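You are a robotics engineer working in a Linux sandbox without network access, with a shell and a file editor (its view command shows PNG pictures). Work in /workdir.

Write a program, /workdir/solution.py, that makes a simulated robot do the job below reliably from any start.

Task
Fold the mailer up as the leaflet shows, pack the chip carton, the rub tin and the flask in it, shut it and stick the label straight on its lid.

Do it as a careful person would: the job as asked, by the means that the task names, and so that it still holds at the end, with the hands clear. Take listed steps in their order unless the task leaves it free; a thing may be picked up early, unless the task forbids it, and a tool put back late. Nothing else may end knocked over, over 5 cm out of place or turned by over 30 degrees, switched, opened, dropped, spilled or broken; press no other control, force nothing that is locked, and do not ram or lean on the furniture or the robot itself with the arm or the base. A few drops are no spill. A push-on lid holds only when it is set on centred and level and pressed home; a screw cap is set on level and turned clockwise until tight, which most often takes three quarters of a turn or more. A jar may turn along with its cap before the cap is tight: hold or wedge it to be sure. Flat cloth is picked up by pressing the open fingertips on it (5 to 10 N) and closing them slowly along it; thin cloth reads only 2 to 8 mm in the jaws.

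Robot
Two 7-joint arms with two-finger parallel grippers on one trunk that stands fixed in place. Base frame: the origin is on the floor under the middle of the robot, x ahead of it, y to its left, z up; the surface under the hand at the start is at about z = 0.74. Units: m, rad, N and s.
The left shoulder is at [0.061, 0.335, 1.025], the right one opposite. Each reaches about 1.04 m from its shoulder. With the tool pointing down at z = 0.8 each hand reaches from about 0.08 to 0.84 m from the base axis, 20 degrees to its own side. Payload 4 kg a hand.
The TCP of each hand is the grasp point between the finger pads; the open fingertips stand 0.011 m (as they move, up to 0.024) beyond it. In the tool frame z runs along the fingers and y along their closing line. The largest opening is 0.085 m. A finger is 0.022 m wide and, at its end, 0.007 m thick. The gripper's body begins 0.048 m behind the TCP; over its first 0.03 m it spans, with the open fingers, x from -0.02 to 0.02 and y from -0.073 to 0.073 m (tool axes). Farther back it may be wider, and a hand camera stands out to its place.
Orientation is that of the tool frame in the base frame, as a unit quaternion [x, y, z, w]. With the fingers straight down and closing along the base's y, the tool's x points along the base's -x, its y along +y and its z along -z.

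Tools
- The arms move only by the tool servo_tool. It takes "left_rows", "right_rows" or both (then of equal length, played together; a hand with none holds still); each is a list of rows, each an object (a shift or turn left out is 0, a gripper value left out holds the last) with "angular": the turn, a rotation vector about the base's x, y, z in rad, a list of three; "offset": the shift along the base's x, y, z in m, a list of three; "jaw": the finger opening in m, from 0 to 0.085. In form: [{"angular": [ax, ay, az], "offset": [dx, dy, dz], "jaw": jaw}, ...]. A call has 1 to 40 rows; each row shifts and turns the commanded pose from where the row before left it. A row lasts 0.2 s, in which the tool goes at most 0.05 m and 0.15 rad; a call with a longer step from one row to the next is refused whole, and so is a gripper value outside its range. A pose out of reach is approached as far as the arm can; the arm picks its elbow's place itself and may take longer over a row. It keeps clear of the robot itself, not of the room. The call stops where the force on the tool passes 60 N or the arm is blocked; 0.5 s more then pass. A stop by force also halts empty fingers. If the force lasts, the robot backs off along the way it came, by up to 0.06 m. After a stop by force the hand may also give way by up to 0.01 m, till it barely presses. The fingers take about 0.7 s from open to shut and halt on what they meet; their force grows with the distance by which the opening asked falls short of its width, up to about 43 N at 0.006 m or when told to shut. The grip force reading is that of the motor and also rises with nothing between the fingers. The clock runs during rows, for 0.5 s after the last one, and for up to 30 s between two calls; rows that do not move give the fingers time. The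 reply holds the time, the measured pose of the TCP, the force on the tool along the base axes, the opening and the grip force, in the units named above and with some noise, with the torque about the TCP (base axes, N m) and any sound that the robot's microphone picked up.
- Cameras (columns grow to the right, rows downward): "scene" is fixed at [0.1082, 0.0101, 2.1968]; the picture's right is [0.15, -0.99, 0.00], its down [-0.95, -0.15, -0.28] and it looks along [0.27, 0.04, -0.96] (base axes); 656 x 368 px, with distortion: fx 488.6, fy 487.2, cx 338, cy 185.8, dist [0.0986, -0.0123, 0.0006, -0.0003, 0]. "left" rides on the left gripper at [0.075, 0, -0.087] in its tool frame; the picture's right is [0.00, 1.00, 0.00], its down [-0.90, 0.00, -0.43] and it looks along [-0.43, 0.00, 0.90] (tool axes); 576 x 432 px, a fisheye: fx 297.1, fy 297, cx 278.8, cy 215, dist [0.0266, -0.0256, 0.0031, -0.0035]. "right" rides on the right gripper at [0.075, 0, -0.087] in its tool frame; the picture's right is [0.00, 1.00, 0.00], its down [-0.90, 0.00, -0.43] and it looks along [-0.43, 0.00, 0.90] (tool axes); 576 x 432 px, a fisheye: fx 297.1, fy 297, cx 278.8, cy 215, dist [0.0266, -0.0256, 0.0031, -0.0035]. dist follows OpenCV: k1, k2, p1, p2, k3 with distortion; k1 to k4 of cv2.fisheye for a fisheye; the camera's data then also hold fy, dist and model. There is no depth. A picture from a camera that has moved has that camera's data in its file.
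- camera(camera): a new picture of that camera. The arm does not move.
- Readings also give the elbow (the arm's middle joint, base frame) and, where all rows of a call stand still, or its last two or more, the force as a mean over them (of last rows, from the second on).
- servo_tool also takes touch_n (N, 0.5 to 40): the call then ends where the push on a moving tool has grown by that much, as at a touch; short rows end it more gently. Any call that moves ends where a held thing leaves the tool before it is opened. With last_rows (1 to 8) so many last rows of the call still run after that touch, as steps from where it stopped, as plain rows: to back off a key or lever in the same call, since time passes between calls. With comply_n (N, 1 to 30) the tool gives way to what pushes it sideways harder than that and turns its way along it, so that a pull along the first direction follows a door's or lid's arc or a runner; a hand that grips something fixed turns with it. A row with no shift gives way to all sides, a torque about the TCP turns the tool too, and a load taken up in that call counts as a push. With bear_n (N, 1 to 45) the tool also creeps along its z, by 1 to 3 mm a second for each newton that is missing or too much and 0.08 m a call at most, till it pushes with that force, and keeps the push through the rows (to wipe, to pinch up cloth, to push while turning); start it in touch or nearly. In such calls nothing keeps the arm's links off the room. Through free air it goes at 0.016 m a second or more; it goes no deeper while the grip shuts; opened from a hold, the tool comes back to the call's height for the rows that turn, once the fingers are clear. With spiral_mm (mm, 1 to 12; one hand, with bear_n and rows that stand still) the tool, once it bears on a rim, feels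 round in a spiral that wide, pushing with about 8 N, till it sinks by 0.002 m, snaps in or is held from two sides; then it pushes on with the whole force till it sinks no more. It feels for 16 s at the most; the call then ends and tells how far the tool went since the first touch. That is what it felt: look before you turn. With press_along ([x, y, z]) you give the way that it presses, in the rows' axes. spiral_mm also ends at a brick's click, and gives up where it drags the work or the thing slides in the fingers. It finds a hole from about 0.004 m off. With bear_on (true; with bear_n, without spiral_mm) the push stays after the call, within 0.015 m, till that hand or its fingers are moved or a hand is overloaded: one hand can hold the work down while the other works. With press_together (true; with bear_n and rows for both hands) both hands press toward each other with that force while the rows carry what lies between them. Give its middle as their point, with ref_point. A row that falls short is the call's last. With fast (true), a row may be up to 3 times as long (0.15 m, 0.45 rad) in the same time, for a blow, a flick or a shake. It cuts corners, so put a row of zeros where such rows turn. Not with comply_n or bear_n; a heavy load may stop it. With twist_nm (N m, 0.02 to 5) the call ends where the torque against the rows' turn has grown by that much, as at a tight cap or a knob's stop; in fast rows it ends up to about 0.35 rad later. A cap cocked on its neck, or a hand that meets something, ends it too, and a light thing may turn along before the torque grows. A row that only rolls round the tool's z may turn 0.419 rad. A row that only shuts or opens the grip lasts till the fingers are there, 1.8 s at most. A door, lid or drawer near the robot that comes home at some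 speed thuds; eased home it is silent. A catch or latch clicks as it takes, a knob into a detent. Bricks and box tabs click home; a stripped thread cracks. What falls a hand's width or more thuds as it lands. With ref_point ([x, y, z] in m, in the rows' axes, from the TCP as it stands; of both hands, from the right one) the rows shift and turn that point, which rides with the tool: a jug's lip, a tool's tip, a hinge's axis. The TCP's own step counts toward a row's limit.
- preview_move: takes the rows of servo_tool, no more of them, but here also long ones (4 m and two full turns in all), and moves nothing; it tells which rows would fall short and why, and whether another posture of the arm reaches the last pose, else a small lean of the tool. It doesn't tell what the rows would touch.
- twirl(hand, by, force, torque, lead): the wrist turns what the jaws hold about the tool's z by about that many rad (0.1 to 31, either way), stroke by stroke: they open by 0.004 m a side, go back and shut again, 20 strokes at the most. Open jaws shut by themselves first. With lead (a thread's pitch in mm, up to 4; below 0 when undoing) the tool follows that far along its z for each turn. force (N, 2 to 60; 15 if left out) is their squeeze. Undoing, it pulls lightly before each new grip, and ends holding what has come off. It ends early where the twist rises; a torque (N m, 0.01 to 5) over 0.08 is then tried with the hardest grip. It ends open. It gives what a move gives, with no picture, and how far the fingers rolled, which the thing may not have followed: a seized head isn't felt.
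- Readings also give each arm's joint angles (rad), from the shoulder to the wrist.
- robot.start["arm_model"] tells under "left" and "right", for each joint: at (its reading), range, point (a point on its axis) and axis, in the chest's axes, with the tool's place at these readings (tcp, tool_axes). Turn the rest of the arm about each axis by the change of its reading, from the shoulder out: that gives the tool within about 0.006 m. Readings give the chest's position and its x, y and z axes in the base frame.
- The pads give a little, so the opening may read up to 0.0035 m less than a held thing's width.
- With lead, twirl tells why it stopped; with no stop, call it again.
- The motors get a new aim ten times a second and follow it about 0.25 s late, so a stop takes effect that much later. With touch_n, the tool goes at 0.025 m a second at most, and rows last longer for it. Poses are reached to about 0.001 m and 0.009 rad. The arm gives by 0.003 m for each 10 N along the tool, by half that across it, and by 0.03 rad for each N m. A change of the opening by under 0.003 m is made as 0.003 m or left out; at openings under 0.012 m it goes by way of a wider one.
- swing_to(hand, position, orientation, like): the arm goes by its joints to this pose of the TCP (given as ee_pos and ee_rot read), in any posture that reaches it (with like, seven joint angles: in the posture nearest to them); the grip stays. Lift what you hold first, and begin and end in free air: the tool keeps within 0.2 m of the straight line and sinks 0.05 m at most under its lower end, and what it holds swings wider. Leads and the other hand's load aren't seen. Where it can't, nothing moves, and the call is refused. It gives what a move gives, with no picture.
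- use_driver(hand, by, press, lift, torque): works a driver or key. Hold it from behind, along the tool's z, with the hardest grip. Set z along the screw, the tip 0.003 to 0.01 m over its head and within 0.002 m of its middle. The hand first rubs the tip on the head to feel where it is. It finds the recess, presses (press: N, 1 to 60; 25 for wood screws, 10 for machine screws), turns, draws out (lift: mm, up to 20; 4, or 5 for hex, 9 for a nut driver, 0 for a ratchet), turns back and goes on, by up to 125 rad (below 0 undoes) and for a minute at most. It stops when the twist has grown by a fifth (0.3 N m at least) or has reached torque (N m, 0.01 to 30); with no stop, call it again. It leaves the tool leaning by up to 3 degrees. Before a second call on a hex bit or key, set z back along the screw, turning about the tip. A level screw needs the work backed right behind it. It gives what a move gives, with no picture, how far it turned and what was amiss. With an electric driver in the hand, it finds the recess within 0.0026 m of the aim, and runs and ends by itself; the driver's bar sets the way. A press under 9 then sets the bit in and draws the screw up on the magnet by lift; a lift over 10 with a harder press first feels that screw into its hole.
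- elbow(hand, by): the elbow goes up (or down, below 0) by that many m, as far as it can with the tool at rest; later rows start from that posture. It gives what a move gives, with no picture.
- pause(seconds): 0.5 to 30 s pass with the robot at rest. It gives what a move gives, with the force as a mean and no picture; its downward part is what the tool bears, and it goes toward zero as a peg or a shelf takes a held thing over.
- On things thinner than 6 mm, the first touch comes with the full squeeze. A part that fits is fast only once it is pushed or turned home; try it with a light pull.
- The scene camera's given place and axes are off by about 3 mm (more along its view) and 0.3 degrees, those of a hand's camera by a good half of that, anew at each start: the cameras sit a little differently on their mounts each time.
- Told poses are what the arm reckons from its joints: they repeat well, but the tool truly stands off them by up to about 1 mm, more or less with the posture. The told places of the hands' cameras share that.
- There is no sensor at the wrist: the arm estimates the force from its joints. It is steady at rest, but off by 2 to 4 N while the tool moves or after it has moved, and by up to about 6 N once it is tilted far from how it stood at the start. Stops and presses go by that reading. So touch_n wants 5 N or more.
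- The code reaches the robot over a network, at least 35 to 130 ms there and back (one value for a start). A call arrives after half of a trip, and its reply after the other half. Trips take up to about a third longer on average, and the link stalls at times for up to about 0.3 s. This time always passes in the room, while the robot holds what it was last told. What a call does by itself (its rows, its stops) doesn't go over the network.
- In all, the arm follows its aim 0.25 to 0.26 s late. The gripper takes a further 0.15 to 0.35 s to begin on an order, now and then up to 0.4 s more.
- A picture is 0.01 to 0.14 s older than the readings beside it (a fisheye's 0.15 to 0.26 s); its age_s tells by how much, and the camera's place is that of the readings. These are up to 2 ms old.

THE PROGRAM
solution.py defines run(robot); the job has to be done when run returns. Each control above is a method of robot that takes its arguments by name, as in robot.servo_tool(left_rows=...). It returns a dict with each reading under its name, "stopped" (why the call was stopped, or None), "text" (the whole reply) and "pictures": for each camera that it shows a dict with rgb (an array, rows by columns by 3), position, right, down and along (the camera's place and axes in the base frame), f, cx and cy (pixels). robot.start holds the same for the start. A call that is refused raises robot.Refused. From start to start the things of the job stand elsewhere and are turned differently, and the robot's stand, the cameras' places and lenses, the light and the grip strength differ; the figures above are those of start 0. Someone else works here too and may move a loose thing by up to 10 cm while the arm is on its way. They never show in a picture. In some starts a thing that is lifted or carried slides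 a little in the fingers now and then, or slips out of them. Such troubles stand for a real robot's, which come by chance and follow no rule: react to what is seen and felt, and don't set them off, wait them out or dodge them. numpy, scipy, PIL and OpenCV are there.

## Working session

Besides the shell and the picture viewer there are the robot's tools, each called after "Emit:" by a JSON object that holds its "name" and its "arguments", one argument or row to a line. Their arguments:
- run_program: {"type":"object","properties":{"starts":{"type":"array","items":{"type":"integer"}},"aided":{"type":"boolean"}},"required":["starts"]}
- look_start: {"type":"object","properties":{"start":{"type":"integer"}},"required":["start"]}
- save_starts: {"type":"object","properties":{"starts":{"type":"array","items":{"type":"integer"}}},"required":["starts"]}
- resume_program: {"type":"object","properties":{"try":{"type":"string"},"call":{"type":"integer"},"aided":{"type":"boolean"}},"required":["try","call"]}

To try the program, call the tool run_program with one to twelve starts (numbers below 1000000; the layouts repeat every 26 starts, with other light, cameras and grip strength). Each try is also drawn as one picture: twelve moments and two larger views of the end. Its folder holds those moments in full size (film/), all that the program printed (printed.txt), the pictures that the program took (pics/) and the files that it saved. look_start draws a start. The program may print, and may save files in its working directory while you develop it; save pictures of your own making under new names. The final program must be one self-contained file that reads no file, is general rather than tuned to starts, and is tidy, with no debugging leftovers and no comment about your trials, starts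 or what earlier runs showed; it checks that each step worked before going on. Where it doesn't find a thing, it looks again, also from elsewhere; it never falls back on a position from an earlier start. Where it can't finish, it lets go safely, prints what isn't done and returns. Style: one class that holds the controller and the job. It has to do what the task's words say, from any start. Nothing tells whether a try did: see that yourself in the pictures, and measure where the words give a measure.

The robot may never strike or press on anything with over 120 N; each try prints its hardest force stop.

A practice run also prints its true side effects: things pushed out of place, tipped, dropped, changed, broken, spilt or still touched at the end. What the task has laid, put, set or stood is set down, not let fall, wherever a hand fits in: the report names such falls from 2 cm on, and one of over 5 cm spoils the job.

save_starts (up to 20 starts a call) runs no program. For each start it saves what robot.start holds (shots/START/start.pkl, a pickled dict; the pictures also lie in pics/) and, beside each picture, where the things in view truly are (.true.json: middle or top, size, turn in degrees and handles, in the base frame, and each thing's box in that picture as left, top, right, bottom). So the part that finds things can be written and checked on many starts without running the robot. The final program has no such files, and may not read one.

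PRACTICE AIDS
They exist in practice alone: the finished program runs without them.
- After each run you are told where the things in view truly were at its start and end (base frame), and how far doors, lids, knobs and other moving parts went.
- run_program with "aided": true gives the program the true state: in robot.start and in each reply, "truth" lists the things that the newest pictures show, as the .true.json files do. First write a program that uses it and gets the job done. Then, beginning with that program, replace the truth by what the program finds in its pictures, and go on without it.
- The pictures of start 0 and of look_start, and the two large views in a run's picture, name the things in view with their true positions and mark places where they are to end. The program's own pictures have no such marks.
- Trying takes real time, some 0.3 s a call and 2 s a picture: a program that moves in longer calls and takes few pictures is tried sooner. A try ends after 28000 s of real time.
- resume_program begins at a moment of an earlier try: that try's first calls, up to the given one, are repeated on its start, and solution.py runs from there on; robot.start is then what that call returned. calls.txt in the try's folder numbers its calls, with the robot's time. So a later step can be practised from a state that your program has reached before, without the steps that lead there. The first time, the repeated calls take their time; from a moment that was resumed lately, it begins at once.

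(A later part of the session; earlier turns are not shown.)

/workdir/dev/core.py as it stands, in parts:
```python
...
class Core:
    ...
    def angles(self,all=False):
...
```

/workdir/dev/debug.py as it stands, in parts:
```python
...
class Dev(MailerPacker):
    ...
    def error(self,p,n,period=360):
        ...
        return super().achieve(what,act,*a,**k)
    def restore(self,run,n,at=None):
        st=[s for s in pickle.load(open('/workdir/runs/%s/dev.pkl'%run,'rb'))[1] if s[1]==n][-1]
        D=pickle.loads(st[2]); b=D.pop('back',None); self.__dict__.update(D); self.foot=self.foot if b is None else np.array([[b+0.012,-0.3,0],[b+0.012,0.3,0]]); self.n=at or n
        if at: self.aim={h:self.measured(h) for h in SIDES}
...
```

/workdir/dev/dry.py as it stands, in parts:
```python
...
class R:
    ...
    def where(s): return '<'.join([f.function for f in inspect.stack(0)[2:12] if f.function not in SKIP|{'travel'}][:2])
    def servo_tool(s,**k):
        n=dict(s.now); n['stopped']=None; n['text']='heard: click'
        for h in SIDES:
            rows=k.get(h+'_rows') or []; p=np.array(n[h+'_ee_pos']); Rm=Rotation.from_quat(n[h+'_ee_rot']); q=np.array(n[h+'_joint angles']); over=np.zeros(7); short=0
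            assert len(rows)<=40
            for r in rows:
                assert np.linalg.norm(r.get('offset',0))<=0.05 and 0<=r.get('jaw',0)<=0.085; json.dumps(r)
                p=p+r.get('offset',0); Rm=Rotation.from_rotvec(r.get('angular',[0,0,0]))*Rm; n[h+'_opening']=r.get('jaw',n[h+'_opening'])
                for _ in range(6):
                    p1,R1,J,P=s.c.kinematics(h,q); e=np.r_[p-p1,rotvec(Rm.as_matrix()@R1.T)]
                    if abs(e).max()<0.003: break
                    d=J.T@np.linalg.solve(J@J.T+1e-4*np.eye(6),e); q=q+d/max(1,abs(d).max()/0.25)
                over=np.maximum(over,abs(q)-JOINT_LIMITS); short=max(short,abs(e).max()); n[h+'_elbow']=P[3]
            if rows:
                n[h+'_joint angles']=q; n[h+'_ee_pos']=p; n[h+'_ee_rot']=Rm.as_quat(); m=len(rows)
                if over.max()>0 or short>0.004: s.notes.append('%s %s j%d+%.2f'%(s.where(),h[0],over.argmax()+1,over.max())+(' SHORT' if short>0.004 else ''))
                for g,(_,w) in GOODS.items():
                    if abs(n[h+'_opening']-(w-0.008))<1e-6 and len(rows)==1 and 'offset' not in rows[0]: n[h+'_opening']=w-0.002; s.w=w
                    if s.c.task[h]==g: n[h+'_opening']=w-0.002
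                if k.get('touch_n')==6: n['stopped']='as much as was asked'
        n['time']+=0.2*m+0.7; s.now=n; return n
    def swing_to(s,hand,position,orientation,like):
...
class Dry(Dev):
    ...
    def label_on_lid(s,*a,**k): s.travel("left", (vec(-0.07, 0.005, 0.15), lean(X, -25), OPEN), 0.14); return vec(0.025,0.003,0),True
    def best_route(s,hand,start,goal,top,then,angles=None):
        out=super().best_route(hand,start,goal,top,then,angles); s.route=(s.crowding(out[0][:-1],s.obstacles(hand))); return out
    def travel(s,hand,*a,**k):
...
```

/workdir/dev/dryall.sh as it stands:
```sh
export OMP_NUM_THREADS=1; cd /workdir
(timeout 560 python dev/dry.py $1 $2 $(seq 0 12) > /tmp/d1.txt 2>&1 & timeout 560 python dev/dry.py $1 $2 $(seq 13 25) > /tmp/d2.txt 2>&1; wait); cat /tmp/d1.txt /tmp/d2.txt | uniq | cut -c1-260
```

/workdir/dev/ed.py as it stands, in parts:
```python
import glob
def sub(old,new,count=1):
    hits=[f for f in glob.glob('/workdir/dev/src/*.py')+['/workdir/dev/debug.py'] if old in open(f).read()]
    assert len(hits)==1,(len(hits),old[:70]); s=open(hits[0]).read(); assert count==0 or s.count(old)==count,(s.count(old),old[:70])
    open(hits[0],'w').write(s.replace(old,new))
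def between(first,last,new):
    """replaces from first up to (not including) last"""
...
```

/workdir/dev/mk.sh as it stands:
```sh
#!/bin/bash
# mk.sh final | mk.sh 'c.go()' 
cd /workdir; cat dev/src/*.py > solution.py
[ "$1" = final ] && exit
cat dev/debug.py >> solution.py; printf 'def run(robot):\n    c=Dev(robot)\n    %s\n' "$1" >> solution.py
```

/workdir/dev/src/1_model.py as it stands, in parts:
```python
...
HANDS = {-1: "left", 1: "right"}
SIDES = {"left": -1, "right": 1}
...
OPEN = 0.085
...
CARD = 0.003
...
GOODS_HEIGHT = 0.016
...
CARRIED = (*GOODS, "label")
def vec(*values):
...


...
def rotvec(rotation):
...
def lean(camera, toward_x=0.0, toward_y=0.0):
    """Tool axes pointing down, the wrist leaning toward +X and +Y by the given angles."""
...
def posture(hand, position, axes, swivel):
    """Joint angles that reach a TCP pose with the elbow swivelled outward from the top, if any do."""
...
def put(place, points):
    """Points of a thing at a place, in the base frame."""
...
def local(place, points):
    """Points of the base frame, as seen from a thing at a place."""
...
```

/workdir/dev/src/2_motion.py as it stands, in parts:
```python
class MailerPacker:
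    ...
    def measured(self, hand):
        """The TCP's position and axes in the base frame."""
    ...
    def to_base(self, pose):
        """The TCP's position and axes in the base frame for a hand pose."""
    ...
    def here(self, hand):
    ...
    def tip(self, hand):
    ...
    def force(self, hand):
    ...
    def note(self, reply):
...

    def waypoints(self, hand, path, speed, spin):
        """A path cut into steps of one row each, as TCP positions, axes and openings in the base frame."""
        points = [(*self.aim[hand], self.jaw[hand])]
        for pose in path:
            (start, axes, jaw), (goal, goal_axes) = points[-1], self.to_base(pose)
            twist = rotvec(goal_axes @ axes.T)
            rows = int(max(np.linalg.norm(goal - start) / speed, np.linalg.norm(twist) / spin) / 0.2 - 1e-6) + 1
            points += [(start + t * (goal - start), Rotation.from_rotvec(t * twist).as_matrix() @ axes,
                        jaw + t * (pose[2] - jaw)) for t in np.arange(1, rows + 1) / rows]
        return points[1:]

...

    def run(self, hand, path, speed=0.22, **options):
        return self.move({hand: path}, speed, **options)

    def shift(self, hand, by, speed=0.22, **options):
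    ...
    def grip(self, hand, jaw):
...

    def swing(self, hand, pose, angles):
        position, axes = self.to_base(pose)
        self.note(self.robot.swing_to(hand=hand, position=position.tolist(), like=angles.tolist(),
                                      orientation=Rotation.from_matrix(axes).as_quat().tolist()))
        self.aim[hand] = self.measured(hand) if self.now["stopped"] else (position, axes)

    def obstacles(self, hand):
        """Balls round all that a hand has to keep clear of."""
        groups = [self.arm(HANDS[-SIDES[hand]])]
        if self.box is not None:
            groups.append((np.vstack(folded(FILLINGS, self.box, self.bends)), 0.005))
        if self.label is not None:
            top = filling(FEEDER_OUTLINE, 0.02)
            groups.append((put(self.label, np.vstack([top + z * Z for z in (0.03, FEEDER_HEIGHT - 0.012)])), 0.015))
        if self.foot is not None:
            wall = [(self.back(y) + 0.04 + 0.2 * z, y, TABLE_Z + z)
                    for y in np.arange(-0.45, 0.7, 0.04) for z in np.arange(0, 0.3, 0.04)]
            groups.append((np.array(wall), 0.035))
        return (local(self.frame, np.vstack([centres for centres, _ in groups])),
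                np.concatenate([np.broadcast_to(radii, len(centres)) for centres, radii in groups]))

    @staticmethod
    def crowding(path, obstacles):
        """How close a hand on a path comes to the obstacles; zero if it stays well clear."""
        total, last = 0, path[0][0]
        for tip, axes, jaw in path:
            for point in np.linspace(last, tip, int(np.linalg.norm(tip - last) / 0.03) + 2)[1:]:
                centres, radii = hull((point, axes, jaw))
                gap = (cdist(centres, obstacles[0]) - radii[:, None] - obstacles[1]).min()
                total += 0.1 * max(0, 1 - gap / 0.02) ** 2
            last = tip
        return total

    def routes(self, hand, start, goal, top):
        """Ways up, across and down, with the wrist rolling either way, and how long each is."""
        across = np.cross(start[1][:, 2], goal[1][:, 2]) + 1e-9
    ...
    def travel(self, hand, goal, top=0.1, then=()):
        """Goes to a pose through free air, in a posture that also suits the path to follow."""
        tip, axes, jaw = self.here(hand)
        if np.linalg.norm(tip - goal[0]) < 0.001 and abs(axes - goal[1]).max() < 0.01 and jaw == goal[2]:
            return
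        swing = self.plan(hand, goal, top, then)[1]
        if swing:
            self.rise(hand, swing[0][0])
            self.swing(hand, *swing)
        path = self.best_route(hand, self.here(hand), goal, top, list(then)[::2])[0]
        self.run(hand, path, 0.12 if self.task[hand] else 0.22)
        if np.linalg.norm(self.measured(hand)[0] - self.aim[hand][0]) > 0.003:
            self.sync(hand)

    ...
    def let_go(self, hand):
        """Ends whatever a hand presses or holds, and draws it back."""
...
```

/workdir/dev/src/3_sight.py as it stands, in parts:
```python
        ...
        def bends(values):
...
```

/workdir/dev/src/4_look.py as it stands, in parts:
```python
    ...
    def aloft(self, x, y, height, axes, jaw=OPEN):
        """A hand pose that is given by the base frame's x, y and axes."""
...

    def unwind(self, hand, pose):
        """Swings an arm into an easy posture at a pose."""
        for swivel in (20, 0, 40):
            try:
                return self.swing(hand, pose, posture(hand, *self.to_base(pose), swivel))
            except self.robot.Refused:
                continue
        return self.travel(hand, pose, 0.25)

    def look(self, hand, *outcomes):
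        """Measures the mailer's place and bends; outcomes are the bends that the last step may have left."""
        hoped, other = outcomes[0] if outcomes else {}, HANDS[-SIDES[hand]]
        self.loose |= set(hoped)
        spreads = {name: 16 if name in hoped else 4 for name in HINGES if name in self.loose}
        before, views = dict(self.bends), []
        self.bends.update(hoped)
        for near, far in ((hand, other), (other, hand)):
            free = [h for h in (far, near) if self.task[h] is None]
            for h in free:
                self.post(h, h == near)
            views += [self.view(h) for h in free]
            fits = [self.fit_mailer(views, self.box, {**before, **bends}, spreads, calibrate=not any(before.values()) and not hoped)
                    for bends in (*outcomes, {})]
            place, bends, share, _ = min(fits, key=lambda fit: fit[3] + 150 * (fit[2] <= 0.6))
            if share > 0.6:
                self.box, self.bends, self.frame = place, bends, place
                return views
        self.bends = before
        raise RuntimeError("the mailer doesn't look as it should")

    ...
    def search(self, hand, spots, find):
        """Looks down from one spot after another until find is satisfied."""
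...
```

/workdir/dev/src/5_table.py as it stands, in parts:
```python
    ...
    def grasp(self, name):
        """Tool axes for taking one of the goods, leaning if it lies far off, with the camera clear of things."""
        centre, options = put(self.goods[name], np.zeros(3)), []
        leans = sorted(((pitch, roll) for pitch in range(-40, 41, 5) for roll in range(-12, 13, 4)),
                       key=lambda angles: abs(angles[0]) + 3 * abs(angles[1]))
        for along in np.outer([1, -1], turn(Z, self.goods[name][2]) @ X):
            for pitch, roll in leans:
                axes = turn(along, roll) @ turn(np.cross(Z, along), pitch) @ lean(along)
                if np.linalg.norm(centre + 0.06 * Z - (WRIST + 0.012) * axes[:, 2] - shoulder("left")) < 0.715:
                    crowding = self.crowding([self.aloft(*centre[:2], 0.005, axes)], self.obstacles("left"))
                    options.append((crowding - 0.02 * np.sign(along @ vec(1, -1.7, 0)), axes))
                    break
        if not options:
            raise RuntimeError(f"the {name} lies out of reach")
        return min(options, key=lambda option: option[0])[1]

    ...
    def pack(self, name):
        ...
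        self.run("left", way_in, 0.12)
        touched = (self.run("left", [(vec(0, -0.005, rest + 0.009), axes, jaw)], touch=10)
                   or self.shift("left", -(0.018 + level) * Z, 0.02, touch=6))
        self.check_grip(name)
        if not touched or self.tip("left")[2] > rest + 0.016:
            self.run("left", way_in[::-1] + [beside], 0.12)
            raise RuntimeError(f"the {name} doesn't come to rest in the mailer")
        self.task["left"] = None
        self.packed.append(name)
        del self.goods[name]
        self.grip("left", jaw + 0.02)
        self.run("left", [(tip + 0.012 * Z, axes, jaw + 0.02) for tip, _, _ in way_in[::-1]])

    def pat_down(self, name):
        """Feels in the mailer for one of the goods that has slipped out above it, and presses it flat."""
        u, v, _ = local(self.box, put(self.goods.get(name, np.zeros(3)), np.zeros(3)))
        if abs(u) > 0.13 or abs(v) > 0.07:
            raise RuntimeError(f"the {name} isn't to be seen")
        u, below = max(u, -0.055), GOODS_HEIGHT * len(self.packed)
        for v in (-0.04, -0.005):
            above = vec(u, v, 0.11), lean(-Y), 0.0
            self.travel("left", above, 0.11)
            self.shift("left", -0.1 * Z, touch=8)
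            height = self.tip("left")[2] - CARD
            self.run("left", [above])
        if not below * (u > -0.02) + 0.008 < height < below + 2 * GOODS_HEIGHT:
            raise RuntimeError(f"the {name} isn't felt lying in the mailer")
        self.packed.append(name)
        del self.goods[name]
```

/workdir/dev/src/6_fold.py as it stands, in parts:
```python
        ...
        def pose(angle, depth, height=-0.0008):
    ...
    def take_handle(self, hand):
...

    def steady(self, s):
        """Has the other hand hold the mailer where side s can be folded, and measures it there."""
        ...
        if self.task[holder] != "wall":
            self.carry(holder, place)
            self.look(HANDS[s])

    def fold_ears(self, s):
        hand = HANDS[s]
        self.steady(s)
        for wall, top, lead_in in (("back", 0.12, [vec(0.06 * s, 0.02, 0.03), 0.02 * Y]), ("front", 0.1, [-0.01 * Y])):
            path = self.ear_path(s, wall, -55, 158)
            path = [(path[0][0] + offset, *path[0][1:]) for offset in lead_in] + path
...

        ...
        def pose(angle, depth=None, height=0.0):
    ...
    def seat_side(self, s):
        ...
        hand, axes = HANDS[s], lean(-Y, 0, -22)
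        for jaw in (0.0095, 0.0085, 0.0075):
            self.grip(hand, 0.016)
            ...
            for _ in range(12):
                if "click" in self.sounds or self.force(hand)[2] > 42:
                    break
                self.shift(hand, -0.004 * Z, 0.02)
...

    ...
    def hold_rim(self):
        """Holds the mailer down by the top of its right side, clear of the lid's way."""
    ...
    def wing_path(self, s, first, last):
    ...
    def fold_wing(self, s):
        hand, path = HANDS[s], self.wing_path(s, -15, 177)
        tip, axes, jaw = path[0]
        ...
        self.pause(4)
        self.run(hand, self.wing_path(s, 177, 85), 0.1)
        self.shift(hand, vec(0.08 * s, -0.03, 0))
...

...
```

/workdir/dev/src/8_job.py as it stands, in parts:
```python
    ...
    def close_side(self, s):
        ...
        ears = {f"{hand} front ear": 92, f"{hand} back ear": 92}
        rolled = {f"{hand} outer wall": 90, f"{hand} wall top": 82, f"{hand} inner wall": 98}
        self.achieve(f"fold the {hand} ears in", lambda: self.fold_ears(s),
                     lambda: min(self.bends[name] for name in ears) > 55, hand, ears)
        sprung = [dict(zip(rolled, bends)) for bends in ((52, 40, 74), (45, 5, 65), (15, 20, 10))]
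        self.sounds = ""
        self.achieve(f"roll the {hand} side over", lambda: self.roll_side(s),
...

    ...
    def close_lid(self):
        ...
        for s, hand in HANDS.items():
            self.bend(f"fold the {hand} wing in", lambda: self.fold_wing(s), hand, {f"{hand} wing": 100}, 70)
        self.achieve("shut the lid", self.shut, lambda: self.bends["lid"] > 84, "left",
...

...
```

```bash
cd /workdir/dev; sed -n 157,163p src/2_motion.py; python - <<'E'
from ed import *
between('''    def swing(self, hand, pose, angles):''','''    def obstacles(''','''    def swing(self, hand, pose, angles):
        """Takes an arm by its joints to a pose, in the posture nearest to the angles. Returns whether it went."""
        position, axes = self.to_base(pose)
        try:
            self.note(self.robot.swing_to(hand=hand, position=position.tolist(), like=angles.tolist(),
                                          orientation=Rotation.from_matrix(axes).as_quat().tolist()))
        except self.robot.Refused:
            return False
        self.aim[hand] = self.measured(hand) if self.now["stopped"] else (position, axes)
        return True

    def unwind(self, hand, pose):
        """Swings an arm into an easy posture at a pose."""
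        for swivel in (20, 0, 40):
            if self.swing(hand, pose, posture(hand, *self.to_base(pose), swivel)):
                break

''')
between('''    def unwind(self, hand, pose):
        """Swings an arm into an easy posture at a pose."""
        for swivel in (20, 0, 40):
            try:''','''    def look(''','')
sub('''            self.swing(hand, *swing)
        path =''','''            if not self.swing(hand, *swing):
                self.unwind(hand, swing[0])
                self.swing(hand, *swing)
        path =''')
between('''    def waypoints(''','''    def run(self''','''    def waypoints(self, hand, poses, speed, spin):
        """A path of TCP positions, axes and openings in the base frame, cut into steps of one row each."""
        points = [(*self.aim[hand], self.jaw[hand])]
        for goal, goal_axes, goal_jaw in poses:
            start, axes, jaw = points[-1]
            twist = rotvec(goal_axes @ axes.T)
            rows = int(max(np.linalg.norm(goal - start) / speed, np.linalg.norm(twist) / spin) / 0.2 - 1e-6) + 1
            points += [(start + t * (goal - start), Rotation.from_rotvec(t * twist).as_matrix() @ axes,
                        jaw + t * (goal_jaw - jaw)) for t in np.arange(1, rows + 1) / rows]
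        return points[1:]

    def rows(self, hand, points):
        """The servo rows that take a hand's aim through some waypoints."""
        rows = []
        for position, axes, jaw in points:
            offset, twist = position - self.aim[hand][0], rotvec(axes @ self.aim[hand][1].T)
            rows.append({"offset": offset.tolist(), "angular": twist.tolist(), "jaw": min(max(jaw, 0), OPEN)})
            self.aim[hand], self.jaw[hand] = (position, axes), rows[-1]["jaw"]
        return rows

    def move(self, paths, speed=0.22, spin=0.7, touch=None):
        """Takes hands along paths. Returns whether a touch ended it.

        Card that shifts between the fingers doesn't end the move; any other stop is an error.
        """
        queues = {hand: [(*self.to_base(pose), pose[2]) for pose in path] for hand, path in paths.items()}
        repeats = 0
        while any(queues.values()):
            queues = {hand: self.waypoints(hand, queue, speed, spin) for hand, queue in queues.items()}
            length = max(map(len, queues.values()))
            queues = {hand: queue + queue[-1:] * (length - len(queue)) for hand, queue in queues.items()}
            call = {hand + "_rows": self.rows(hand, queue[:40]) for hand, queue in queues.items()}
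            self.note(self.robot.servo_tool(**call, **({"touch_n": touch} if touch else {})))
            stop = self.now["stopped"] or ("a pose is out of reach" if "out of reach" in self.now["text"] else "")
            done = 40
            if stop:
                self.aim = {hand: self.measured(hand) for hand in SIDES}
                if "as much as was asked" in stop:
                    return True
                if "left the tool" not in stop or any(self.task[hand] in CARRIED for hand in paths):
                    raise RuntimeError(stop)
                done = int(re.search(r"row (\\d+)", stop).group(1))
                if done >= length and repeats < 2:
                    done, repeats = length - 1, repeats + 1
            queues = {hand: queue[done:] for hand, queue in queues.items()}
        return False

''')
sub('''    def steady(self, s):''','''    @staticmethod
    def side_states(s):
        """The bends of a side that is rolled over, and then of one that has sprung back more and more."""
        hinges = [f"{HANDS[s]} {panel}" for panel in ("outer wall", "wall top", "inner wall")]
        return [dict(zip(hinges, bends)) for bends in ((90, 82, 98), (52, 40, 74), (45, 5, 65), (15, 20, 10))]

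    def steady(self, s, *outcomes):''')
sub('''            self.look(HANDS[s])
''','''            self.look(HANDS[s], *outcomes)
''')
sub('''        self.steady(s)
        outer, top, inner = (self.bends[f"{hand} {panel}"] for panel in ("outer wall", "wall top", "inner wall"))
''','''        self.steady(s, *self.side_states(s))
        outer, top, inner = (self.bends[hinge] for hinge in self.side_states(s)[0])
''')
sub('''        rolled = {f"{hand} outer wall": 90, f"{hand} wall top": 82, f"{hand} inner wall": 98}
''','''        rolled, *sprung = self.side_states(s)
''')
sub('''        sprung = [dict(zip(rolled, bends)) for bends in ((52, 40, 74), (45, 5, 65), (15, 20, 10))]
''','')
sub("(0.0095, 0.0085, 0.0075)","(0.0095, 0.0085, 0.0075, 0.0065)")
sub('''                if "click" in self.sounds or self.force(hand)[2] > 42:
''','''                if self.force(hand)[2] > (34 if "click" in self.sounds else 42):
''')
sub("self.wing_path(s, -15, 177)","self.wing_path(s, -15, 167)")
sub("self.wing_path(s, 177, 85)","self.wing_path(s, 167, 80)")
sub('{f"{hand} wing": 100}, 70)','{f"{hand} wing": 95}, 88)')
sub('''                    options.append((crowding - 0.02 * np.sign(along @ vec(1, -1.7, 0)), axes))
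''','''                    if crowding < 0.3:
                        options.append((crowding - 0.02 * np.sign(along @ vec(1, -1.7, 0)), axes))
''')
sub('''lies out of reach")
        return min''','''lies out of the hand's reach")
        return min''')
s=open('dry.py').read()
s=s.replace("    def best_route(","""    def grasp(s,name):
        a=super().grasp(name); k=s.crowding([s.aloft(*s.goods[name][:2],0.005,a)],s.obstacles('left'))
        if k>0.03: s.robot.r.notes.append('grasp %.2f'%k)
        return a
    def best_route(""",1).replace("                if k.get('touch_n')==6","                if 'roll_side' in s.where(): n[h+'_opening']=0.01\n                if k.get('touch_n')==6").replace("assert np.linalg.norm(r.get('offset',0))<=0.05 and","assert np.linalg.norm(r.get('offset',0))<=0.05 and np.linalg.norm(r.get('angular',0))<=0.15 and")
open('dry.py','w').write(s)
E
grep -n "spin=\|, 0.2[3-9])\|0.3)" src/*.py | cut -c1-120 | head; ./mk.sh 'c.go(0,9)'; bash dryall.sh 0 9 | tr '\n' '|'
```

```text
    def swing(self, hand, pose, angles):
        position, axes = self.to_base(pose)
        self.note(self.robot.swing_to(hand=hand, position=position.tolist(), like=angles.tolist(),
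                                      orientation=Rotation.from_matrix(axes).as_quat().tolist()))
        self.aim[hand] = self.measured(hand) if self.now["stopped"] else (position, axes)

src/1_model.py:88:    return 0.011 + 0.93 * (np.sqrt(0.0571 ** 2 - (0.0376 - (OPEN - jaw) / 2) ** 2) - 0.043)
src/1_model.py:177:    tuck = [(0.0817, 0.2446), (0.0817, 0.29), (0.076, 0.302), (0.064, 0.3085)]
src/1_model.py:189:        panels[f"{side} inner wall"] = f"{side} wall top", 0.1762 * out, out, strip(s, 0.1762, 0.2445
src/2_motion.py:122:    def move(self, paths, speed=0.22, spin=0.7, touch=None):
src/2_motion.py:210:        higher = [] if self.task[hand] in GOODS else [z for z in (0.14, 0.2, 0.28) if z > top + 0.02
src/2_motion.py:242:            spot = local(self.frame, vec(0.42, -0.36 * SIDES[hand], TABLE_Z + 0.3))
src/3_sight.py:133:        votes = [view["valid"] * ((view["redness"] > 0.35) - 1.0 * (view["redness"] < 0.2) * (view["l
src/3_sight.py:149:                   (view["redness"] < 0.25) & (view["light"] > 0.3)) for view in views]
src/3_sight.py:169:            share = ((abs(rise) > 0.3) * bare).sum(1 - axis) / np.maximum(bare.sum(1 - axis), 40)
src/3_sight.py:244:        frame = [rectangle((0.12, 0.044), (0, 0.072))] + [rectangle((0.012, 0.074), (s * 0.053, 0.013
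0 953s cpu28 slides 1 aside 0 skew 60 swings 9 |1 960s cpu27 slides 1 aside 0 skew 60 swings 7 |2 956s cpu29 slides 1 aside 0 skew 60 swings 9 |3 1010s cpu29 slides 2 aside 1 skew 60 swings 8 |4 967s cpu31 slides 1 aside 0 skew 60 swings 9 |5 1059s cpu33 slides 3 aside 1 skew 60 swings 8 |6 967s cpu30 slides 1 aside 0 skew 60 swings 9 |7 988s cpu25 slides 2 aside 2 skew 45 swings 7 |8 971s cpu28 slides 2 aside 1 skew 60 swings 7 |9 1019s cpu32 slides 2 aside 1 skew 60 swings 8 |10 954s cpu28 slides 1 aside 0 skew 60 swings 8 |11 1016s cpu34 slides 2 aside 2 skew 75 swings 9 |12 1087s cpu39 slides 3 aside 3 skew 60 swings 10 |13 1011s cpu29 slides 2 aside 2 skew 60 swings 7 |14 990s cpu31 slides 2 aside 2 skew 60 swings 7 |15 1039s cpu33 slides 3 aside 1 skew 60 swings 8 |16 1068s cpu47 slides 2 aside 2 skew 90 swings 11 |17 987s cpu29 slides 1 aside 0 skew 60 swings 9 |18 996s cpu29 slides 2 aside 1 skew 75 swings 9 |19 1039s cpu40 slides 3 aside 2 skew 60 swings 12 |20 991s cpu38 slides 2 aside 1 skew 60 swings 8 |21 965s cpu31 slides 2 aside 1 skew 75 swings 8 |22 987s cpu34 slides 2 aside 1 skew 75 swings 9 |23 1044s cpu29 slides 3 aside 2 skew 60 swings 6 grasp 0.05|24 1012s cpu30 slides 2 aside 1 skew 60 swings 10 |25 1012s cpu55 slides 2 aside 2 skew 45 swings 9 grasp 0.04|
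```

```bash
cd /workdir/dev; python - <<'E'
from ed import *
sub('''                    done, repeats = length - 1, repeats + 1
''','''                    done, repeats = length - 1, repeats + 1
                self.jaw.update({hand: queue[done - 1][2] for hand, queue in queues.items()})
''')
sub('wing": 95}, 88)','wing": 95}, 84)')
s=open('debug.py').read()
s=s.replace("    def restore(","""    slips={}
    def watch(self,*hands):
        super().watch(*hands); n=self.task['left']
        if n in self.slips:
            p=vec(*self.slips.pop(n)); _,a,j=self.here('left')
            self.run('left',[(vec(-0.19,-0.035,0.088),a,j),(vec(p[0],p[1],0.088),a,j),(p,a,j)],0.12); self.grip('left',j+0.02); self.task['left']=None; self.grip('left',j); self.task['left']=n
            raise RuntimeError('emulated slip')
    def restore(""")
open('debug.py','w').write(s)
E
./mk.sh "c.slips={'chip carton':(0,-0.005,0.06),'rub tin':(-0.06,-0.033,0.088),'flask':(-0.14,-0.035,0.088)}; c.restore('070_start78',176); c.go(2,9)"
```

```text
(no output)
```

Emit:
{"name": "resume_program", "arguments": {
  "try": "070_start78",
  "call": 176,
  "aided": true
}}

```text
start 78: the program ran to its end; ended at 1201 s after 432 calls; force stops 0; side effects: wm chips was dropped, not set down; wm rub was dropped, not set down; chip carton was let fall 6 cm into its place; rub tin was let fall 8 cm into its place; picture: runs/071_start78/film.png
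truly, at the start (base frame, m): mailer middle [0.407, 0.144, 0.741], turned -90.0 degrees; chip carton middle [0.7, 0.331, 0.748], turned 56.0 degrees; mailer inside top [0.411, 0.144, 0.743], turned -90.0 degrees; rub tin middle [0.433, 0.473, 0.748], turned -138.0 degrees; flask middle [0.624, 0.475, 0.748], turned 126.0 degrees; label middle [0.418, -0.3, 0.815], turned -84.0 degrees; mailer right wall top middle [0.406, -0.028, 0.741], turned to 0.0 degrees (shut 90.0, open 0.0); mailer right inner wall middle [0.406, -0.067, 0.741], turned to 0.0 degrees (shut 90.0, open 0.0); mailer right outer wall middle [0.406, 0.01, 0.741], turned to -0.0 degrees (shut 90.0, open 0.0); mailer right back ear middle [0.5, 0.022, 0.741], turned to 0.0 degrees (shut 90.0, open 0.0); mailer right lid wing middle [0.594, 0.029, 0.741], turned to 0.0 degrees (shut 90.0, open 0.0); mailer right front ear middle [0.313, 0.024, 0.741], turned to -0.0 degrees (shut 90.0, open 0.0); mailer back wall middle [0.502, 0.144, 0.741], turned to -0.0 degrees (shut 90.0, open 0.0); mailer left inner wall middle [0.409, 0.356, 0.741], turned to 0.0 degrees (shut 90.0, open 0.0); label feeder middle [0.453, -0.296, 0.777], turned -84.0 degrees; mailer left wall top middle [0.409, 0.317, 0.741], turned to 0.0 degrees (shut 90.0, open 0.0)
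truly, at the end (base frame, m): mailer middle [0.532, 0.099, 0.741], turned -91.0 degrees; rub tin middle [0.523, 0.16, 0.751], turned 178.0 degrees; label middle [0.418, -0.3, 0.815], turned -84.0 degrees; mailer left wall top middle [0.534, 0.194, 0.812], turned to 92.5 degrees (shut 90.0, open 0.0); mailer left lid wing middle [0.531, 0.183, 0.795], turned to 96.0 degrees (shut 90.0, open 0.0); mailer left outer wall middle [0.534, 0.198, 0.777], turned to 89.6 degrees (shut 90.0, open 0.0); mailer lid middle [0.533, 0.099, 0.821], turned to 80.6 degrees (shut 90.0, open 0.0); label feeder middle [0.453, -0.296, 0.777], turned -84.0 degrees; mailer tuck flap middle [0.476, 0.1, 0.797], turned to 97.8 degrees (shut 90.0, open 0.0); mailer front wall middle [0.472, 0.1, 0.777], turned to 89.3 degrees (shut 90.0, open 0.0); mailer back wall middle [0.59, 0.098, 0.777], turned to 91.0 degrees (shut 90.0, open 0.0); mailer right wall top middle [0.529, 0.004, 0.813], turned to 86.8 degrees (shut 90.0, open 0.0); mailer right outer wall middle [0.529, 0.001, 0.777], turned to 89.6 degrees (shut 90.0, open 0.0); mailer right lid wing middle [0.527, 0.015, 0.795], turned to 96.8 degrees (shut 90.0, open 0.0); leaflet middle [0.892, -0.039, 0.873], turned -84.0 degrees
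truly, parts that move: mailer right wall top turns from 90 (shut) to 0 (open) degrees: 0 at the start, -0.9 to 88.5 on the way, 86.8 at the end; mailer right inner wall turns from 90 (shut) to 0 (open) degrees: 0 at the start, 0 to 135.7 on the way, 92.6 at the end; mailer right outer wall turns from 90 (shut) to 0 (open) degrees: -0 at the start, -1.6 to 90.4 on the way, 89.6 at the end; mailer right back ear turns from 90 (shut) to 0 (open) degrees: 0 at the start, -68 to 151.2 on the way, 89.5 at the end; mailer right lid wing turns from 90 (shut) to 0 (open) degrees: 0 at the start, 0 to 166.8 on the way, 96.8 at the end; mailer right front ear turns from 90 (shut) to 0 (open) degrees: -0 at the start, -70.7 to 154.1 on the way, 89.5 at the end; mailer back wall turns from 90 (shut) to 0 (open) degrees: -0 at the start, -0 to 159.2 on the way, 91 at the end; mailer left inner wall turns from 90 (shut) to 0 (open) degrees: 0 at the start, 0 to 105 on the way, 86.9 at the end
Trying to pack the chip carton: emulated slip
Trying to pack the rub tin: emulated slip
Trying to pack the flask: stopped in row 7 (left hand): the held thing left the tool; the commanded pose is now the measured one
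Trying to pack the flask: emulated slip
Stopped: couldn't shut the lid. Not done: shut the lid, stick the label on.
```

```bash
cd /workdir/dev; ./R2 071; ./R 071 | cut -c1-300; n=$(grep -n "== pack the chip" /workdir/runs/071_start78/log.txt | head -1 | cut -d: -f1); sed -n "$n,\$p" /workdir/runs/071_start78/log.txt | grep  "==\|pat_down\|TROUBLE\|GOODS\|carton(\|tin(\|flask(" | sed 's/; the commanded pose is now the measured one//' | cut -c1-170 | head -64
```

```text
071_78 L [76/105 o9.4] 79/102 u94 z13 F-3,6 o9.7* | R [58/121 o9.4] 81/99 u93 z11 F5,23 o10.1*
071_78 L@176 0/0/0 0/12/12 0/20/31 0/4/10 90/18/27 90/53/31 90/88/36 90/92/66 90/76/103 90/76/105 90/79/102 90/79/102* 90/79/102F15 90/88/92F24 90/91/89F31 90/94/86F39 90/94/86
071_78 R@241 0/0/0 0/12/12 4/19/30 14/22/45 14/7/19 0/7/19 85/18/39 90/26/58 90/24/100 90/21/136 90/50/126 90/58/121 90/51/121 90/48/125 90/55/125 90/57/121 90/59/121 90/59/119F14 90/73/106F17 90/81/99F23* 90/86/94F28 90/86/93F35 90/88/93
== pack the chip carton @283 625.6s
  GOODS [290] carton:(0.4,-2.2,-2.0)
  GOODS [293] carton:(2.3,-0.9,1.0)
TROUBLE emulated slip
== pack the chip carton @305 661.0s
  GOODS [313] carton:-
  GOODS [316] carton:-
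  GOODS [319] carton:-
  GOODS [322] carton:-
  GOODS [325] carton:-
326 702s travel<pat_down l(-4,-40,109) F(-1,1,-0)  
327 706s pat_down<pack l(-4,-40,20) F(-0,1,2) !! TOUCH 
328 708s pat_down<pack l(-2,-40,110) F(-1,-1,-2)  
329 710s travel<pat_down l(-2,-5,109) F(-0,-0,-0)  
330 715s pat_down<pack l(-2,-5,19) F(-1,-1,0) !! TOUCH 
331 716s pat_down<pack l(-2,-5,110) F(-1,-1,-2)  
== pack the rub tin @331 716.2s
  GOODS [339] tin:(0.8,-1.4,0.0)
  GOODS [342] tin:(0.8,-1.4,0.0)
TROUBLE emulated slip
== pack the rub tin @354 751.4s
  GOODS [362] tin:-
  GOODS [365] tin:-
  GOODS [368] tin:-
  GOODS [371] tin:-
  GOODS [374] tin:-
375 791s travel<pat_down l(-55,-38,111) F(-1,-0,-0)  
376 796s pat_down<pack l(-55,-38,19) F(-1,-0,1) !! TOUCH 
377 797s pat_down<pack l(-55,-40,110) F(-0,-1,-0)  
378 800s travel<pat_down l(-55,-5,110) F(1,-0,-2)  
379 805s pat_down<pack l(-55,-4,19) F(-0,-1,1) !! TOUCH 
380 806s pat_down<pack l(-55,-6,110) F(-1,-1,-2)  
== pack the flask @380 805.8s
  GOODS [388] flask:(1.7,-1.5,0.0)
  GOODS [391] flask:(-0.3,-0.0,0.0)
TROUBLE stopped in row 7 (left hand): the held thing left the tool
== pack the flask @398 832.2s
  GOODS [406] flask:(1.4,-2.1,-2.0)
  GOODS [409] flask:(-1.1,-2.0,-2.0)
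412 854s pick<pack l(-404,104,1) F(-0,0,6) o46.8  | flask(585,415,748,95,0)
TROUBLE emulated slip
== pack the flask @421 867.0s
  GOODS [429] flask:(-3.2,-1.5,-2.0)
== move the mailer @429 877.1s
441 900s take_handle<carry l(-51,-59,42) F(-0,-1,-2) o3.1  | tin(471,62,751,179,0)
443 903s carry<draw l(20,-59,42) F(-1,-1,-2) o2.7  | carton(482,-68,752,-6,1) mailer(481,-70,743,-90,1) tin(471,-8,752,180,1)
  GOODS [454] flask:(-3.2,-1.5,-2.0)
== move the mailer @471 948.2s
483 969s carry<draw l(-220,-13,43) F(-0,-0,-1) o2.7  | carton(531,100,751,-6,0) flask(531,99,767,1,0) mailer(529,99,742,-90,0) tin(520,160,751,180,0)
== fold the left wing in @491 978.4s
== fold the right wing in @513 1021.8s
== shut the lid @534 1072.9s
546 1097s fold_tuck<steer l(-50,21,181) F(2,-4,3) o3.1  | tin(523,161,751,178,0) t=99
== shut the lid @570 1143.9s
== shut the lid @589 1173.3s
```

```bash
cd /workdir/dev; python - <<'E'
from ed import *
sub('(34 if "click" in self.sounds else 42)','(27 if "click" in self.sounds else 42)')
sub("(90, 82, 98), (52","(90, 88, 92), (52")
between('''    def pat_down(self''','''        self.packed.append(name)
        del self.goods[name]

''' if False else '''        if not below * (u''','''    def pat_down(self, name):
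        """Feels in the mailer for one of the goods that has slipped out above it, and works it flat and off the wall."""
        u, v, _ = local(self.box, put(self.goods.get(name, np.zeros(3)), np.zeros(3)))
        if abs(u) > 0.13 or abs(v) > 0.07:
            raise RuntimeError(f"the {name} isn't to be seen")
        u, below = max(u, -0.055), GOODS_HEIGHT * len(self.packed)
        self.hold_rim()
        for v, inward in ((-0.04, 0), (-0.005, 0.02 * (u < -0.03))):
            self.travel("left", (vec(u, v, 0.11), lean(-Y), 0.0), 0.11)
            self.shift("left", -0.1 * Z, touch=8)
            height = self.tip("left")[2] - CARD
            for step in (-0.004 * Z, inward * X, 0.09 * Z):
                self.shift("left", step, 0.05)
        self.let_go("right")
''')
E
grep -n -A3 "if not below" src/5_table.py; head -3 /workdir/runs/071_start78/calls.txt; wc -l /workdir/runs/071_start78/calls.txt; ./mk.sh "c.slips={'rub tin':(-0.06,-0.033,0.088),'flask':(-0.085,-0.035,0.088)}; c.restore('071_start78',331); c.go(4,6)"; grep -n "def pack_goods" -A5 src/8_job.py
```

```text
257:        if not below * (u > -0.02) + 0.008 < height < below + 2 * GOODS_HEIGHT:
258-            raise RuntimeError(f"the {name} isn't felt lying in the mailer")
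259-        self.packed.append(name)
260-        del self.goods[name]
1 12.6 s swing_to
2 17.5 s swing_to
3 18.9 s servo_tool
608 /workdir/runs/071_start78/calls.txt
78:    def pack_goods(self):
79-        self.bring(vec(0.48, max(-0.03, self.feeder_edge() + 0.23), SQUARE))
80-        for name in GOODS:
81-            self.achieve(f"pack the {name}", lambda: self.pack(name), lambda: name in self.packed, tries=5)
82-
83-    def close_lid(self):
```

Emit:
{"name": "resume_program", "arguments": {
  "try": "071_start78",
  "call": 331,
  "aided": true
}}

```text
start 78: the program ran to its end; ended at 941 s after 135 calls; force stops 0; side effects: wm rub was dropped, not set down; chip carton was let fall 5 cm into its place; rub tin was let fall 8 cm into its place; picture: runs/072_start78/film.png
truly, at the start (base frame, m): mailer middle [0.407, 0.144, 0.741], turned -90.0 degrees; chip carton middle [0.7, 0.331, 0.748], turned 56.0 degrees; mailer inside top [0.411, 0.144, 0.743], turned -90.0 degrees; rub tin middle [0.433, 0.473, 0.748], turned -138.0 degrees; flask middle [0.624, 0.475, 0.748], turned 126.0 degrees; label middle [0.418, -0.3, 0.815], turned -84.0 degrees; mailer right wall top middle [0.406, -0.028, 0.741], turned to 0.0 degrees (shut 90.0, open 0.0); mailer right inner wall middle [0.406, -0.067, 0.741], turned to 0.0 degrees (shut 90.0, open 0.0); mailer right outer wall middle [0.406, 0.01, 0.741], turned to -0.0 degrees (shut 90.0, open 0.0); mailer right back ear middle [0.5, 0.022, 0.741], turned to 0.0 degrees (shut 90.0, open 0.0); mailer right lid wing middle [0.594, 0.029, 0.741], turned to 0.0 degrees (shut 90.0, open 0.0); mailer right front ear middle [0.313, 0.024, 0.741], turned to -0.0 degrees (shut 90.0, open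 0.0); mailer back wall middle [0.502, 0.144, 0.741], turned to -0.0 degrees (shut 90.0, open 0.0); mailer left inner wall middle [0.409, 0.356, 0.741], turned to 0.0 degrees (shut 90.0, open 0.0); label feeder middle [0.453, -0.296, 0.777], turned -84.0 degrees; mailer left wall top middle [0.409, 0.317, 0.741], turned to 0.0 degrees (shut 90.0, open 0.0)
truly, at the end (base frame, m): mailer middle [0.504, -0.007, 0.741], turned -75.0 degrees; chip carton middle [0.504, -0.005, 0.751], turned 14.0 degrees; mailer inside top [0.508, -0.006, 0.743], turned -75.0 degrees; rub tin middle [0.481, 0.049, 0.751], turned -166.0 degrees; flask middle [0.624, 0.475, 0.748], turned 126.0 degrees; label middle [0.418, -0.3, 0.815], turned -84.0 degrees; mailer right lid wing middle [0.594, -0.101, 0.87], turned to -1.5 degrees (shut 90.0, open 0.0); mailer right wall top middle [0.528, -0.099, 0.813], turned to 86.9 degrees (shut 90.0, open 0.0); mailer right outer wall middle [0.529, -0.102, 0.777], turned to 89.6 degrees (shut 90.0, open 0.0); mailer right inner wall middle [0.527, -0.095, 0.778], turned to 92.5 degrees (shut 90.0, open 0.0); mailer tuck flap middle [0.568, 0.01, 0.959], turned to 0.3 degrees (shut 90.0, open 0.0); mailer lid middle [0.565, 0.009, 0.87], turned to -1.4 degrees (shut 90.0, open 0.0); mailer left lid wing middle [0.536, 0.119, 0.87], turned to 1.0 degrees (shut 90.0, open 0.0); label feeder middle [0.453, -0.296, 0.777], turned -84.0 degrees; mailer front wall middle [0.447, -0.022, 0.777], turned to 89.4 degrees (shut 90.0, open 0.0); mailer back wall middle [0.562, 0.008, 0.777], turned to 89.1 degrees (shut 90.0, open 0.0)
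truly, parts that move: mailer right wall top turns from 90 (shut) to 0 (open) degrees: 0 at the start, -0.6 to 88.5 on the way, 86.9 at the end; mailer right inner wall turns from 90 (shut) to 0 (open) degrees: 0 at the start, 0 to 135.7 on the way, 92.5 at the end; mailer right outer wall turns from 90 (shut) to 0 (open) degrees: -0 at the start, -0 to 90.4 on the way, 89.6 at the end; mailer right back ear turns from 90 (shut) to 0 (open) degrees: 0 at the start, -35.3 to 151.2 on the way, 89.5 at the end; mailer right lid wing turns from 90 (shut) to 0 (open) degrees: 0 at the start, -1.8 to 0 on the way, -1.5 at the end; mailer right front ear turns from 90 (shut) to 0 (open) degrees: -0 at the start, -34.2 to 154.1 on the way, 89.5 at the end; mailer back wall turns from 90 (shut) to 0 (open) degrees: -0 at the start, -0 to 89.4 on the way, 89.1 at the end; mailer left inner wall turns from 90 (shut) to 0 (open) degrees: 0 at the start, 0 to 105 on the way, 86.6 at the end
Trying to pack the rub tin: emulated slip
Trying to pack the rub tin: the mailer has been moved
Trying to pack the rub tin: the mailer has been moved
Trying to pack the rub tin: the mailer has been moved
Trying to pack the rub tin: the mailer has been moved
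Stopped: couldn't pack the rub tin. Not done: pack the goods, shut the lid.
```

```bash
cd /workdir/dev; sed -n 22,37p src/6_fold.py; n=$(grep -n "emulated" /workdir/runs/072_start78/log.txt | head -1 | cut -d: -f1); sed -n "$n,\$p" /workdir/runs/072_start78/log.txt | grep -v "GOODS\|travel<search" | cut -c1-170 | head -36
```

```text
        """The path that pushes a wall up from one angle to another; axes gives the tool's for each."""
        return [(self.under(hinge, out, Z, a, reach, axes(a)), axes(a), 0.0) for a in span(first, last)]

    def press(self, hand, spot, axes, force, top=0.12):
        """Holds the mailer down with open fingertips."""
        other = HANDS[-SIDES[hand]]
        self.let_go(hand)
        self.travel(hand, (spot + 0.008 * Z, axes, OPEN), top)
        if self.task[other] is None and self.tip(other)[2] > 0.15:
            self.watch(other)
        self.sync(hand)
        zero = self.force(hand)
        self.task[hand] = "press"
        self.shift(hand, -(0.006 + force[2] / 4000) * Z, 0.05)
        self.bear(hand, force, zero)

TROUBLE emulated slip
353 749s let_go<recover l(-60,-32,90) F(-1,0,-1) o60.8  
354 751s let_go<recover l(-60,-33,151) F(0,-0,-2) o60.8  
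== pack the rub tin @354 750.6s
355 753s travel<post l(-141,-20,200) F(-1,-0,-1)  
  FIT look [357, 359] 481,1,-90 err (-0.4,0.7,-0.3) share 0.91 m-32104 l=0/0 0.1s
375 784s travel<post l(-289,-20,200) F(2,-0,0)  
376 787s travel<press r(104,0,80) F(1,-2,-0)  | carton(486,1,751,3,0) mailer(485,-1,741,-86,0) tin(473,57,751,-177,0)
  FIT watch [378] 488,-0,-86 err (-0.3,3.0,0.3) share 0.76 m-11225  0.1s
TROUBLE the mailer has been moved
379 789s let_go<recover r(103,-0,80) F(2,-4,1)  
380 790s let_go<recover r(129,0,134) F(-0,-3,-2)  
== pack the rub tin @380 790.3s
381 792s travel<post r(292,-11,199) F(2,-1,-1)  
382 801s travel<post l(-141,-12,199) F(-1,0,-1)  
383 802s travel<post l(-137,-11,199) F(0,-0,-1)  
  FIT look [385, 387] 487,-1,-87 err (0.3,1.5,-0.6) share 0.79 m-32838 l=-2/-2 0.1s
403 833s travel<post l(-291,-3,199) F(1,0,-1)  
404 836s travel<press r(104,-0,79) F(1,-4,1)  | carton(491,-1,751,6,0) mailer(491,-4,741,-83,0) tin(475,55,751,-174,0)
  FIT watch [406] 493,-2,-82 err (-1.3,2.6,0.7) share 0.88 m-10304  0.1s
TROUBLE the mailer has been moved
407 838s let_go<recover r(104,-0,79) F(1,-5,1)  
408 840s let_go<recover r(130,-0,134) F(0,-3,-0)  
== pack the rub tin @408 839.7s
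409 842s travel<post r(291,-30,199) F(-3,-4,-0)  
410 850s travel<post l(-142,-4,198) F(1,0,-2)  
411 851s travel<post l(-139,-3,198) F(-1,0,-2)  
  FIT look [413, 415] 492,-3,-83 err (-0.6,1.5,-0.1) share 0.81 m-33366 l=-2/-2 0.1s
431 882s travel<post l(-290,16,198) F(1,1,-2)  
432 886s travel<press r(104,-0,79) F(0,-1,-3)  | carton(497,-3,751,10,0) mailer(497,-6,741,-79,0) tin(477,52,751,-170,0)
  FIT watch [434] 499,-5,-79 err (-0.6,2.0,0.2) share 0.88 m-8853  0.1s
TROUBLE the mailer has been moved
435 888s let_go<recover r(104,-0,79) F(0,-2,-3)  
436 889s let_go<recover r(129,-0,133) F(-0,-3,1)  
== pack the rub tin @436 888.8s
437 891s travel<post r(288,-48,199) F(0,-3,-2)  
```

```bash
cd /workdir/dev; python - <<'E'
from ed import *
sub('''        self.hold_rim()
        for v, inward in ((-0.04, 0), (-0.005, 0.02 * (u < -0.03))):
''','''        if u < -0.03:
            self.take_handle("right")
        for v, inward in ((-0.04, 0), (-0.005, 0.02 * (u < -0.03))):
''')
E
./mk.sh "c.slips={'rub tin':(-0.06,-0.033,0.088),'flask':(-0.085,-0.035,0.088)}; c.restore('071_start78',331); c.go(4,6)"
```

```text
(no output)
```

Emit:
{"name": "resume_program", "arguments": {
  "try": "071_start78",
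  "call": 331,
  "aided": true
}}

```text
start 78: the program ran to its end; ended at 1203 s after 278 calls; force stops 1, the hardest at 60 N; side effects: wm rub was dropped, not set down; chip carton was let fall 5 cm into its place; rub tin was let fall 8 cm into its place; picture: runs/073_start78/film.png
truly, at the start (base frame, m): mailer middle [0.407, 0.144, 0.741], turned -90.0 degrees; chip carton middle [0.7, 0.331, 0.748], turned 56.0 degrees; mailer inside top [0.411, 0.144, 0.743], turned -90.0 degrees; rub tin middle [0.433, 0.473, 0.748], turned -138.0 degrees; flask middle [0.624, 0.475, 0.748], turned 126.0 degrees; label middle [0.418, -0.3, 0.815], turned -84.0 degrees; mailer right wall top middle [0.406, -0.028, 0.741], turned to 0.0 degrees (shut 90.0, open 0.0); mailer right inner wall middle [0.406, -0.067, 0.741], turned to 0.0 degrees (shut 90.0, open 0.0); mailer right outer wall middle [0.406, 0.01, 0.741], turned to -0.0 degrees (shut 90.0, open 0.0); mailer right back ear middle [0.5, 0.022, 0.741], turned to 0.0 degrees (shut 90.0, open 0.0); mailer right lid wing middle [0.594, 0.029, 0.741], turned to 0.0 degrees (shut 90.0, open 0.0); mailer right front ear middle [0.313, 0.024, 0.741], turned to -0.0 degrees (shut 90.0, open 0.0); mailer back wall middle [0.502, 0.144, 0.741], turned to -0.0 degrees (shut 90.0, open 0.0); mailer left inner wall middle [0.409, 0.356, 0.741], turned to 0.0 degrees (shut 90.0, open 0.0); label feeder middle [0.453, -0.296, 0.777], turned -84.0 degrees; mailer left wall top middle [0.409, 0.317, 0.741], turned to 0.0 degrees (shut 90.0, open 0.0)
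truly, at the end (base frame, m): mailer middle [0.529, 0.101, 0.741], turned -92.0 degrees; rub tin middle [0.523, 0.135, 0.751], turned 179.0 degrees; label middle [0.418, -0.3, 0.815], turned -84.0 degrees; mailer left wall top middle [0.532, 0.196, 0.812], turned to 91.7 degrees (shut 90.0, open 0.0); mailer left lid wing middle [0.527, 0.188, 0.801], turned to 89.0 degrees (shut 90.0, open 0.0); mailer left outer wall middle [0.532, 0.199, 0.777], turned to 89.6 degrees (shut 90.0, open 0.0); mailer lid middle [0.531, 0.101, 0.826], turned to 75.1 degrees (shut 90.0, open 0.0); mailer tuck flap middle [0.474, 0.102, 0.808], turned to 101.3 degrees (shut 90.0, open 0.0); label feeder middle [0.453, -0.296, 0.777], turned -84.0 degrees; mailer front wall middle [0.47, 0.102, 0.777], turned to 89.2 degrees (shut 90.0, open 0.0); mailer back wall middle [0.587, 0.099, 0.777], turned to 91.1 degrees (shut 90.0, open 0.0); mailer right wall top middle [0.527, 0.006, 0.813], turned to 86.6 degrees (shut 90.0, open 0.0); mailer right lid wing middle [0.522, 0.017, 0.801], turned to 96.6 degrees (shut 90.0, open 0.0); mailer right outer wall middle [0.526, 0.002, 0.777], turned to 89.6 degrees (shut 90.0, open 0.0); leaflet middle [0.892, -0.039, 0.873], turned -84.0 degrees
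truly, parts that move: mailer right wall top turns from 90 (shut) to 0 (open) degrees: 0 at the start, 0 to 87.4 on the way, 86.6 at the end; mailer right inner wall turns from 90 (shut) to 0 (open) degrees: 0 at the start, 0 to 92.8 on the way, 92.8 at the end; mailer right outer wall turns from 90 (shut) to 0 (open) degrees: -0 at the start, -0 to 90.3 on the way, 89.6 at the end; mailer right back ear turns from 90 (shut) to 0 (open) degrees: 0 at the start, 0 to 89.5 on the way, 89.5 at the end; mailer right lid wing turns from 90 (shut) to 0 (open) degrees: 0 at the start, 0 to 166.7 on the way, 96.6 at the end; mailer right front ear turns from 90 (shut) to 0 (open) degrees: -0 at the start, -0 to 90 on the way, 89.5 at the end; mailer back wall turns from 90 (shut) to 0 (open) degrees: -0 at the start, -0 to 91.1 on the way, 91.1 at the end; mailer left inner wall turns from 90 (shut) to 0 (open) degrees: 0 at the start, 0 to 87.7 on the way, 87.7 at the end
Trying to pack the rub tin: emulated slip
Trying to pack the flask: emulated slip
Trying to shut the lid: stopped in row 1 (left hand): the force on the tool passed its limit at 60 N (the readings are from after the stop); the commanded pose is now the measured one
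Stopped: couldn't shut the lid. Not done: shut the lid.
```

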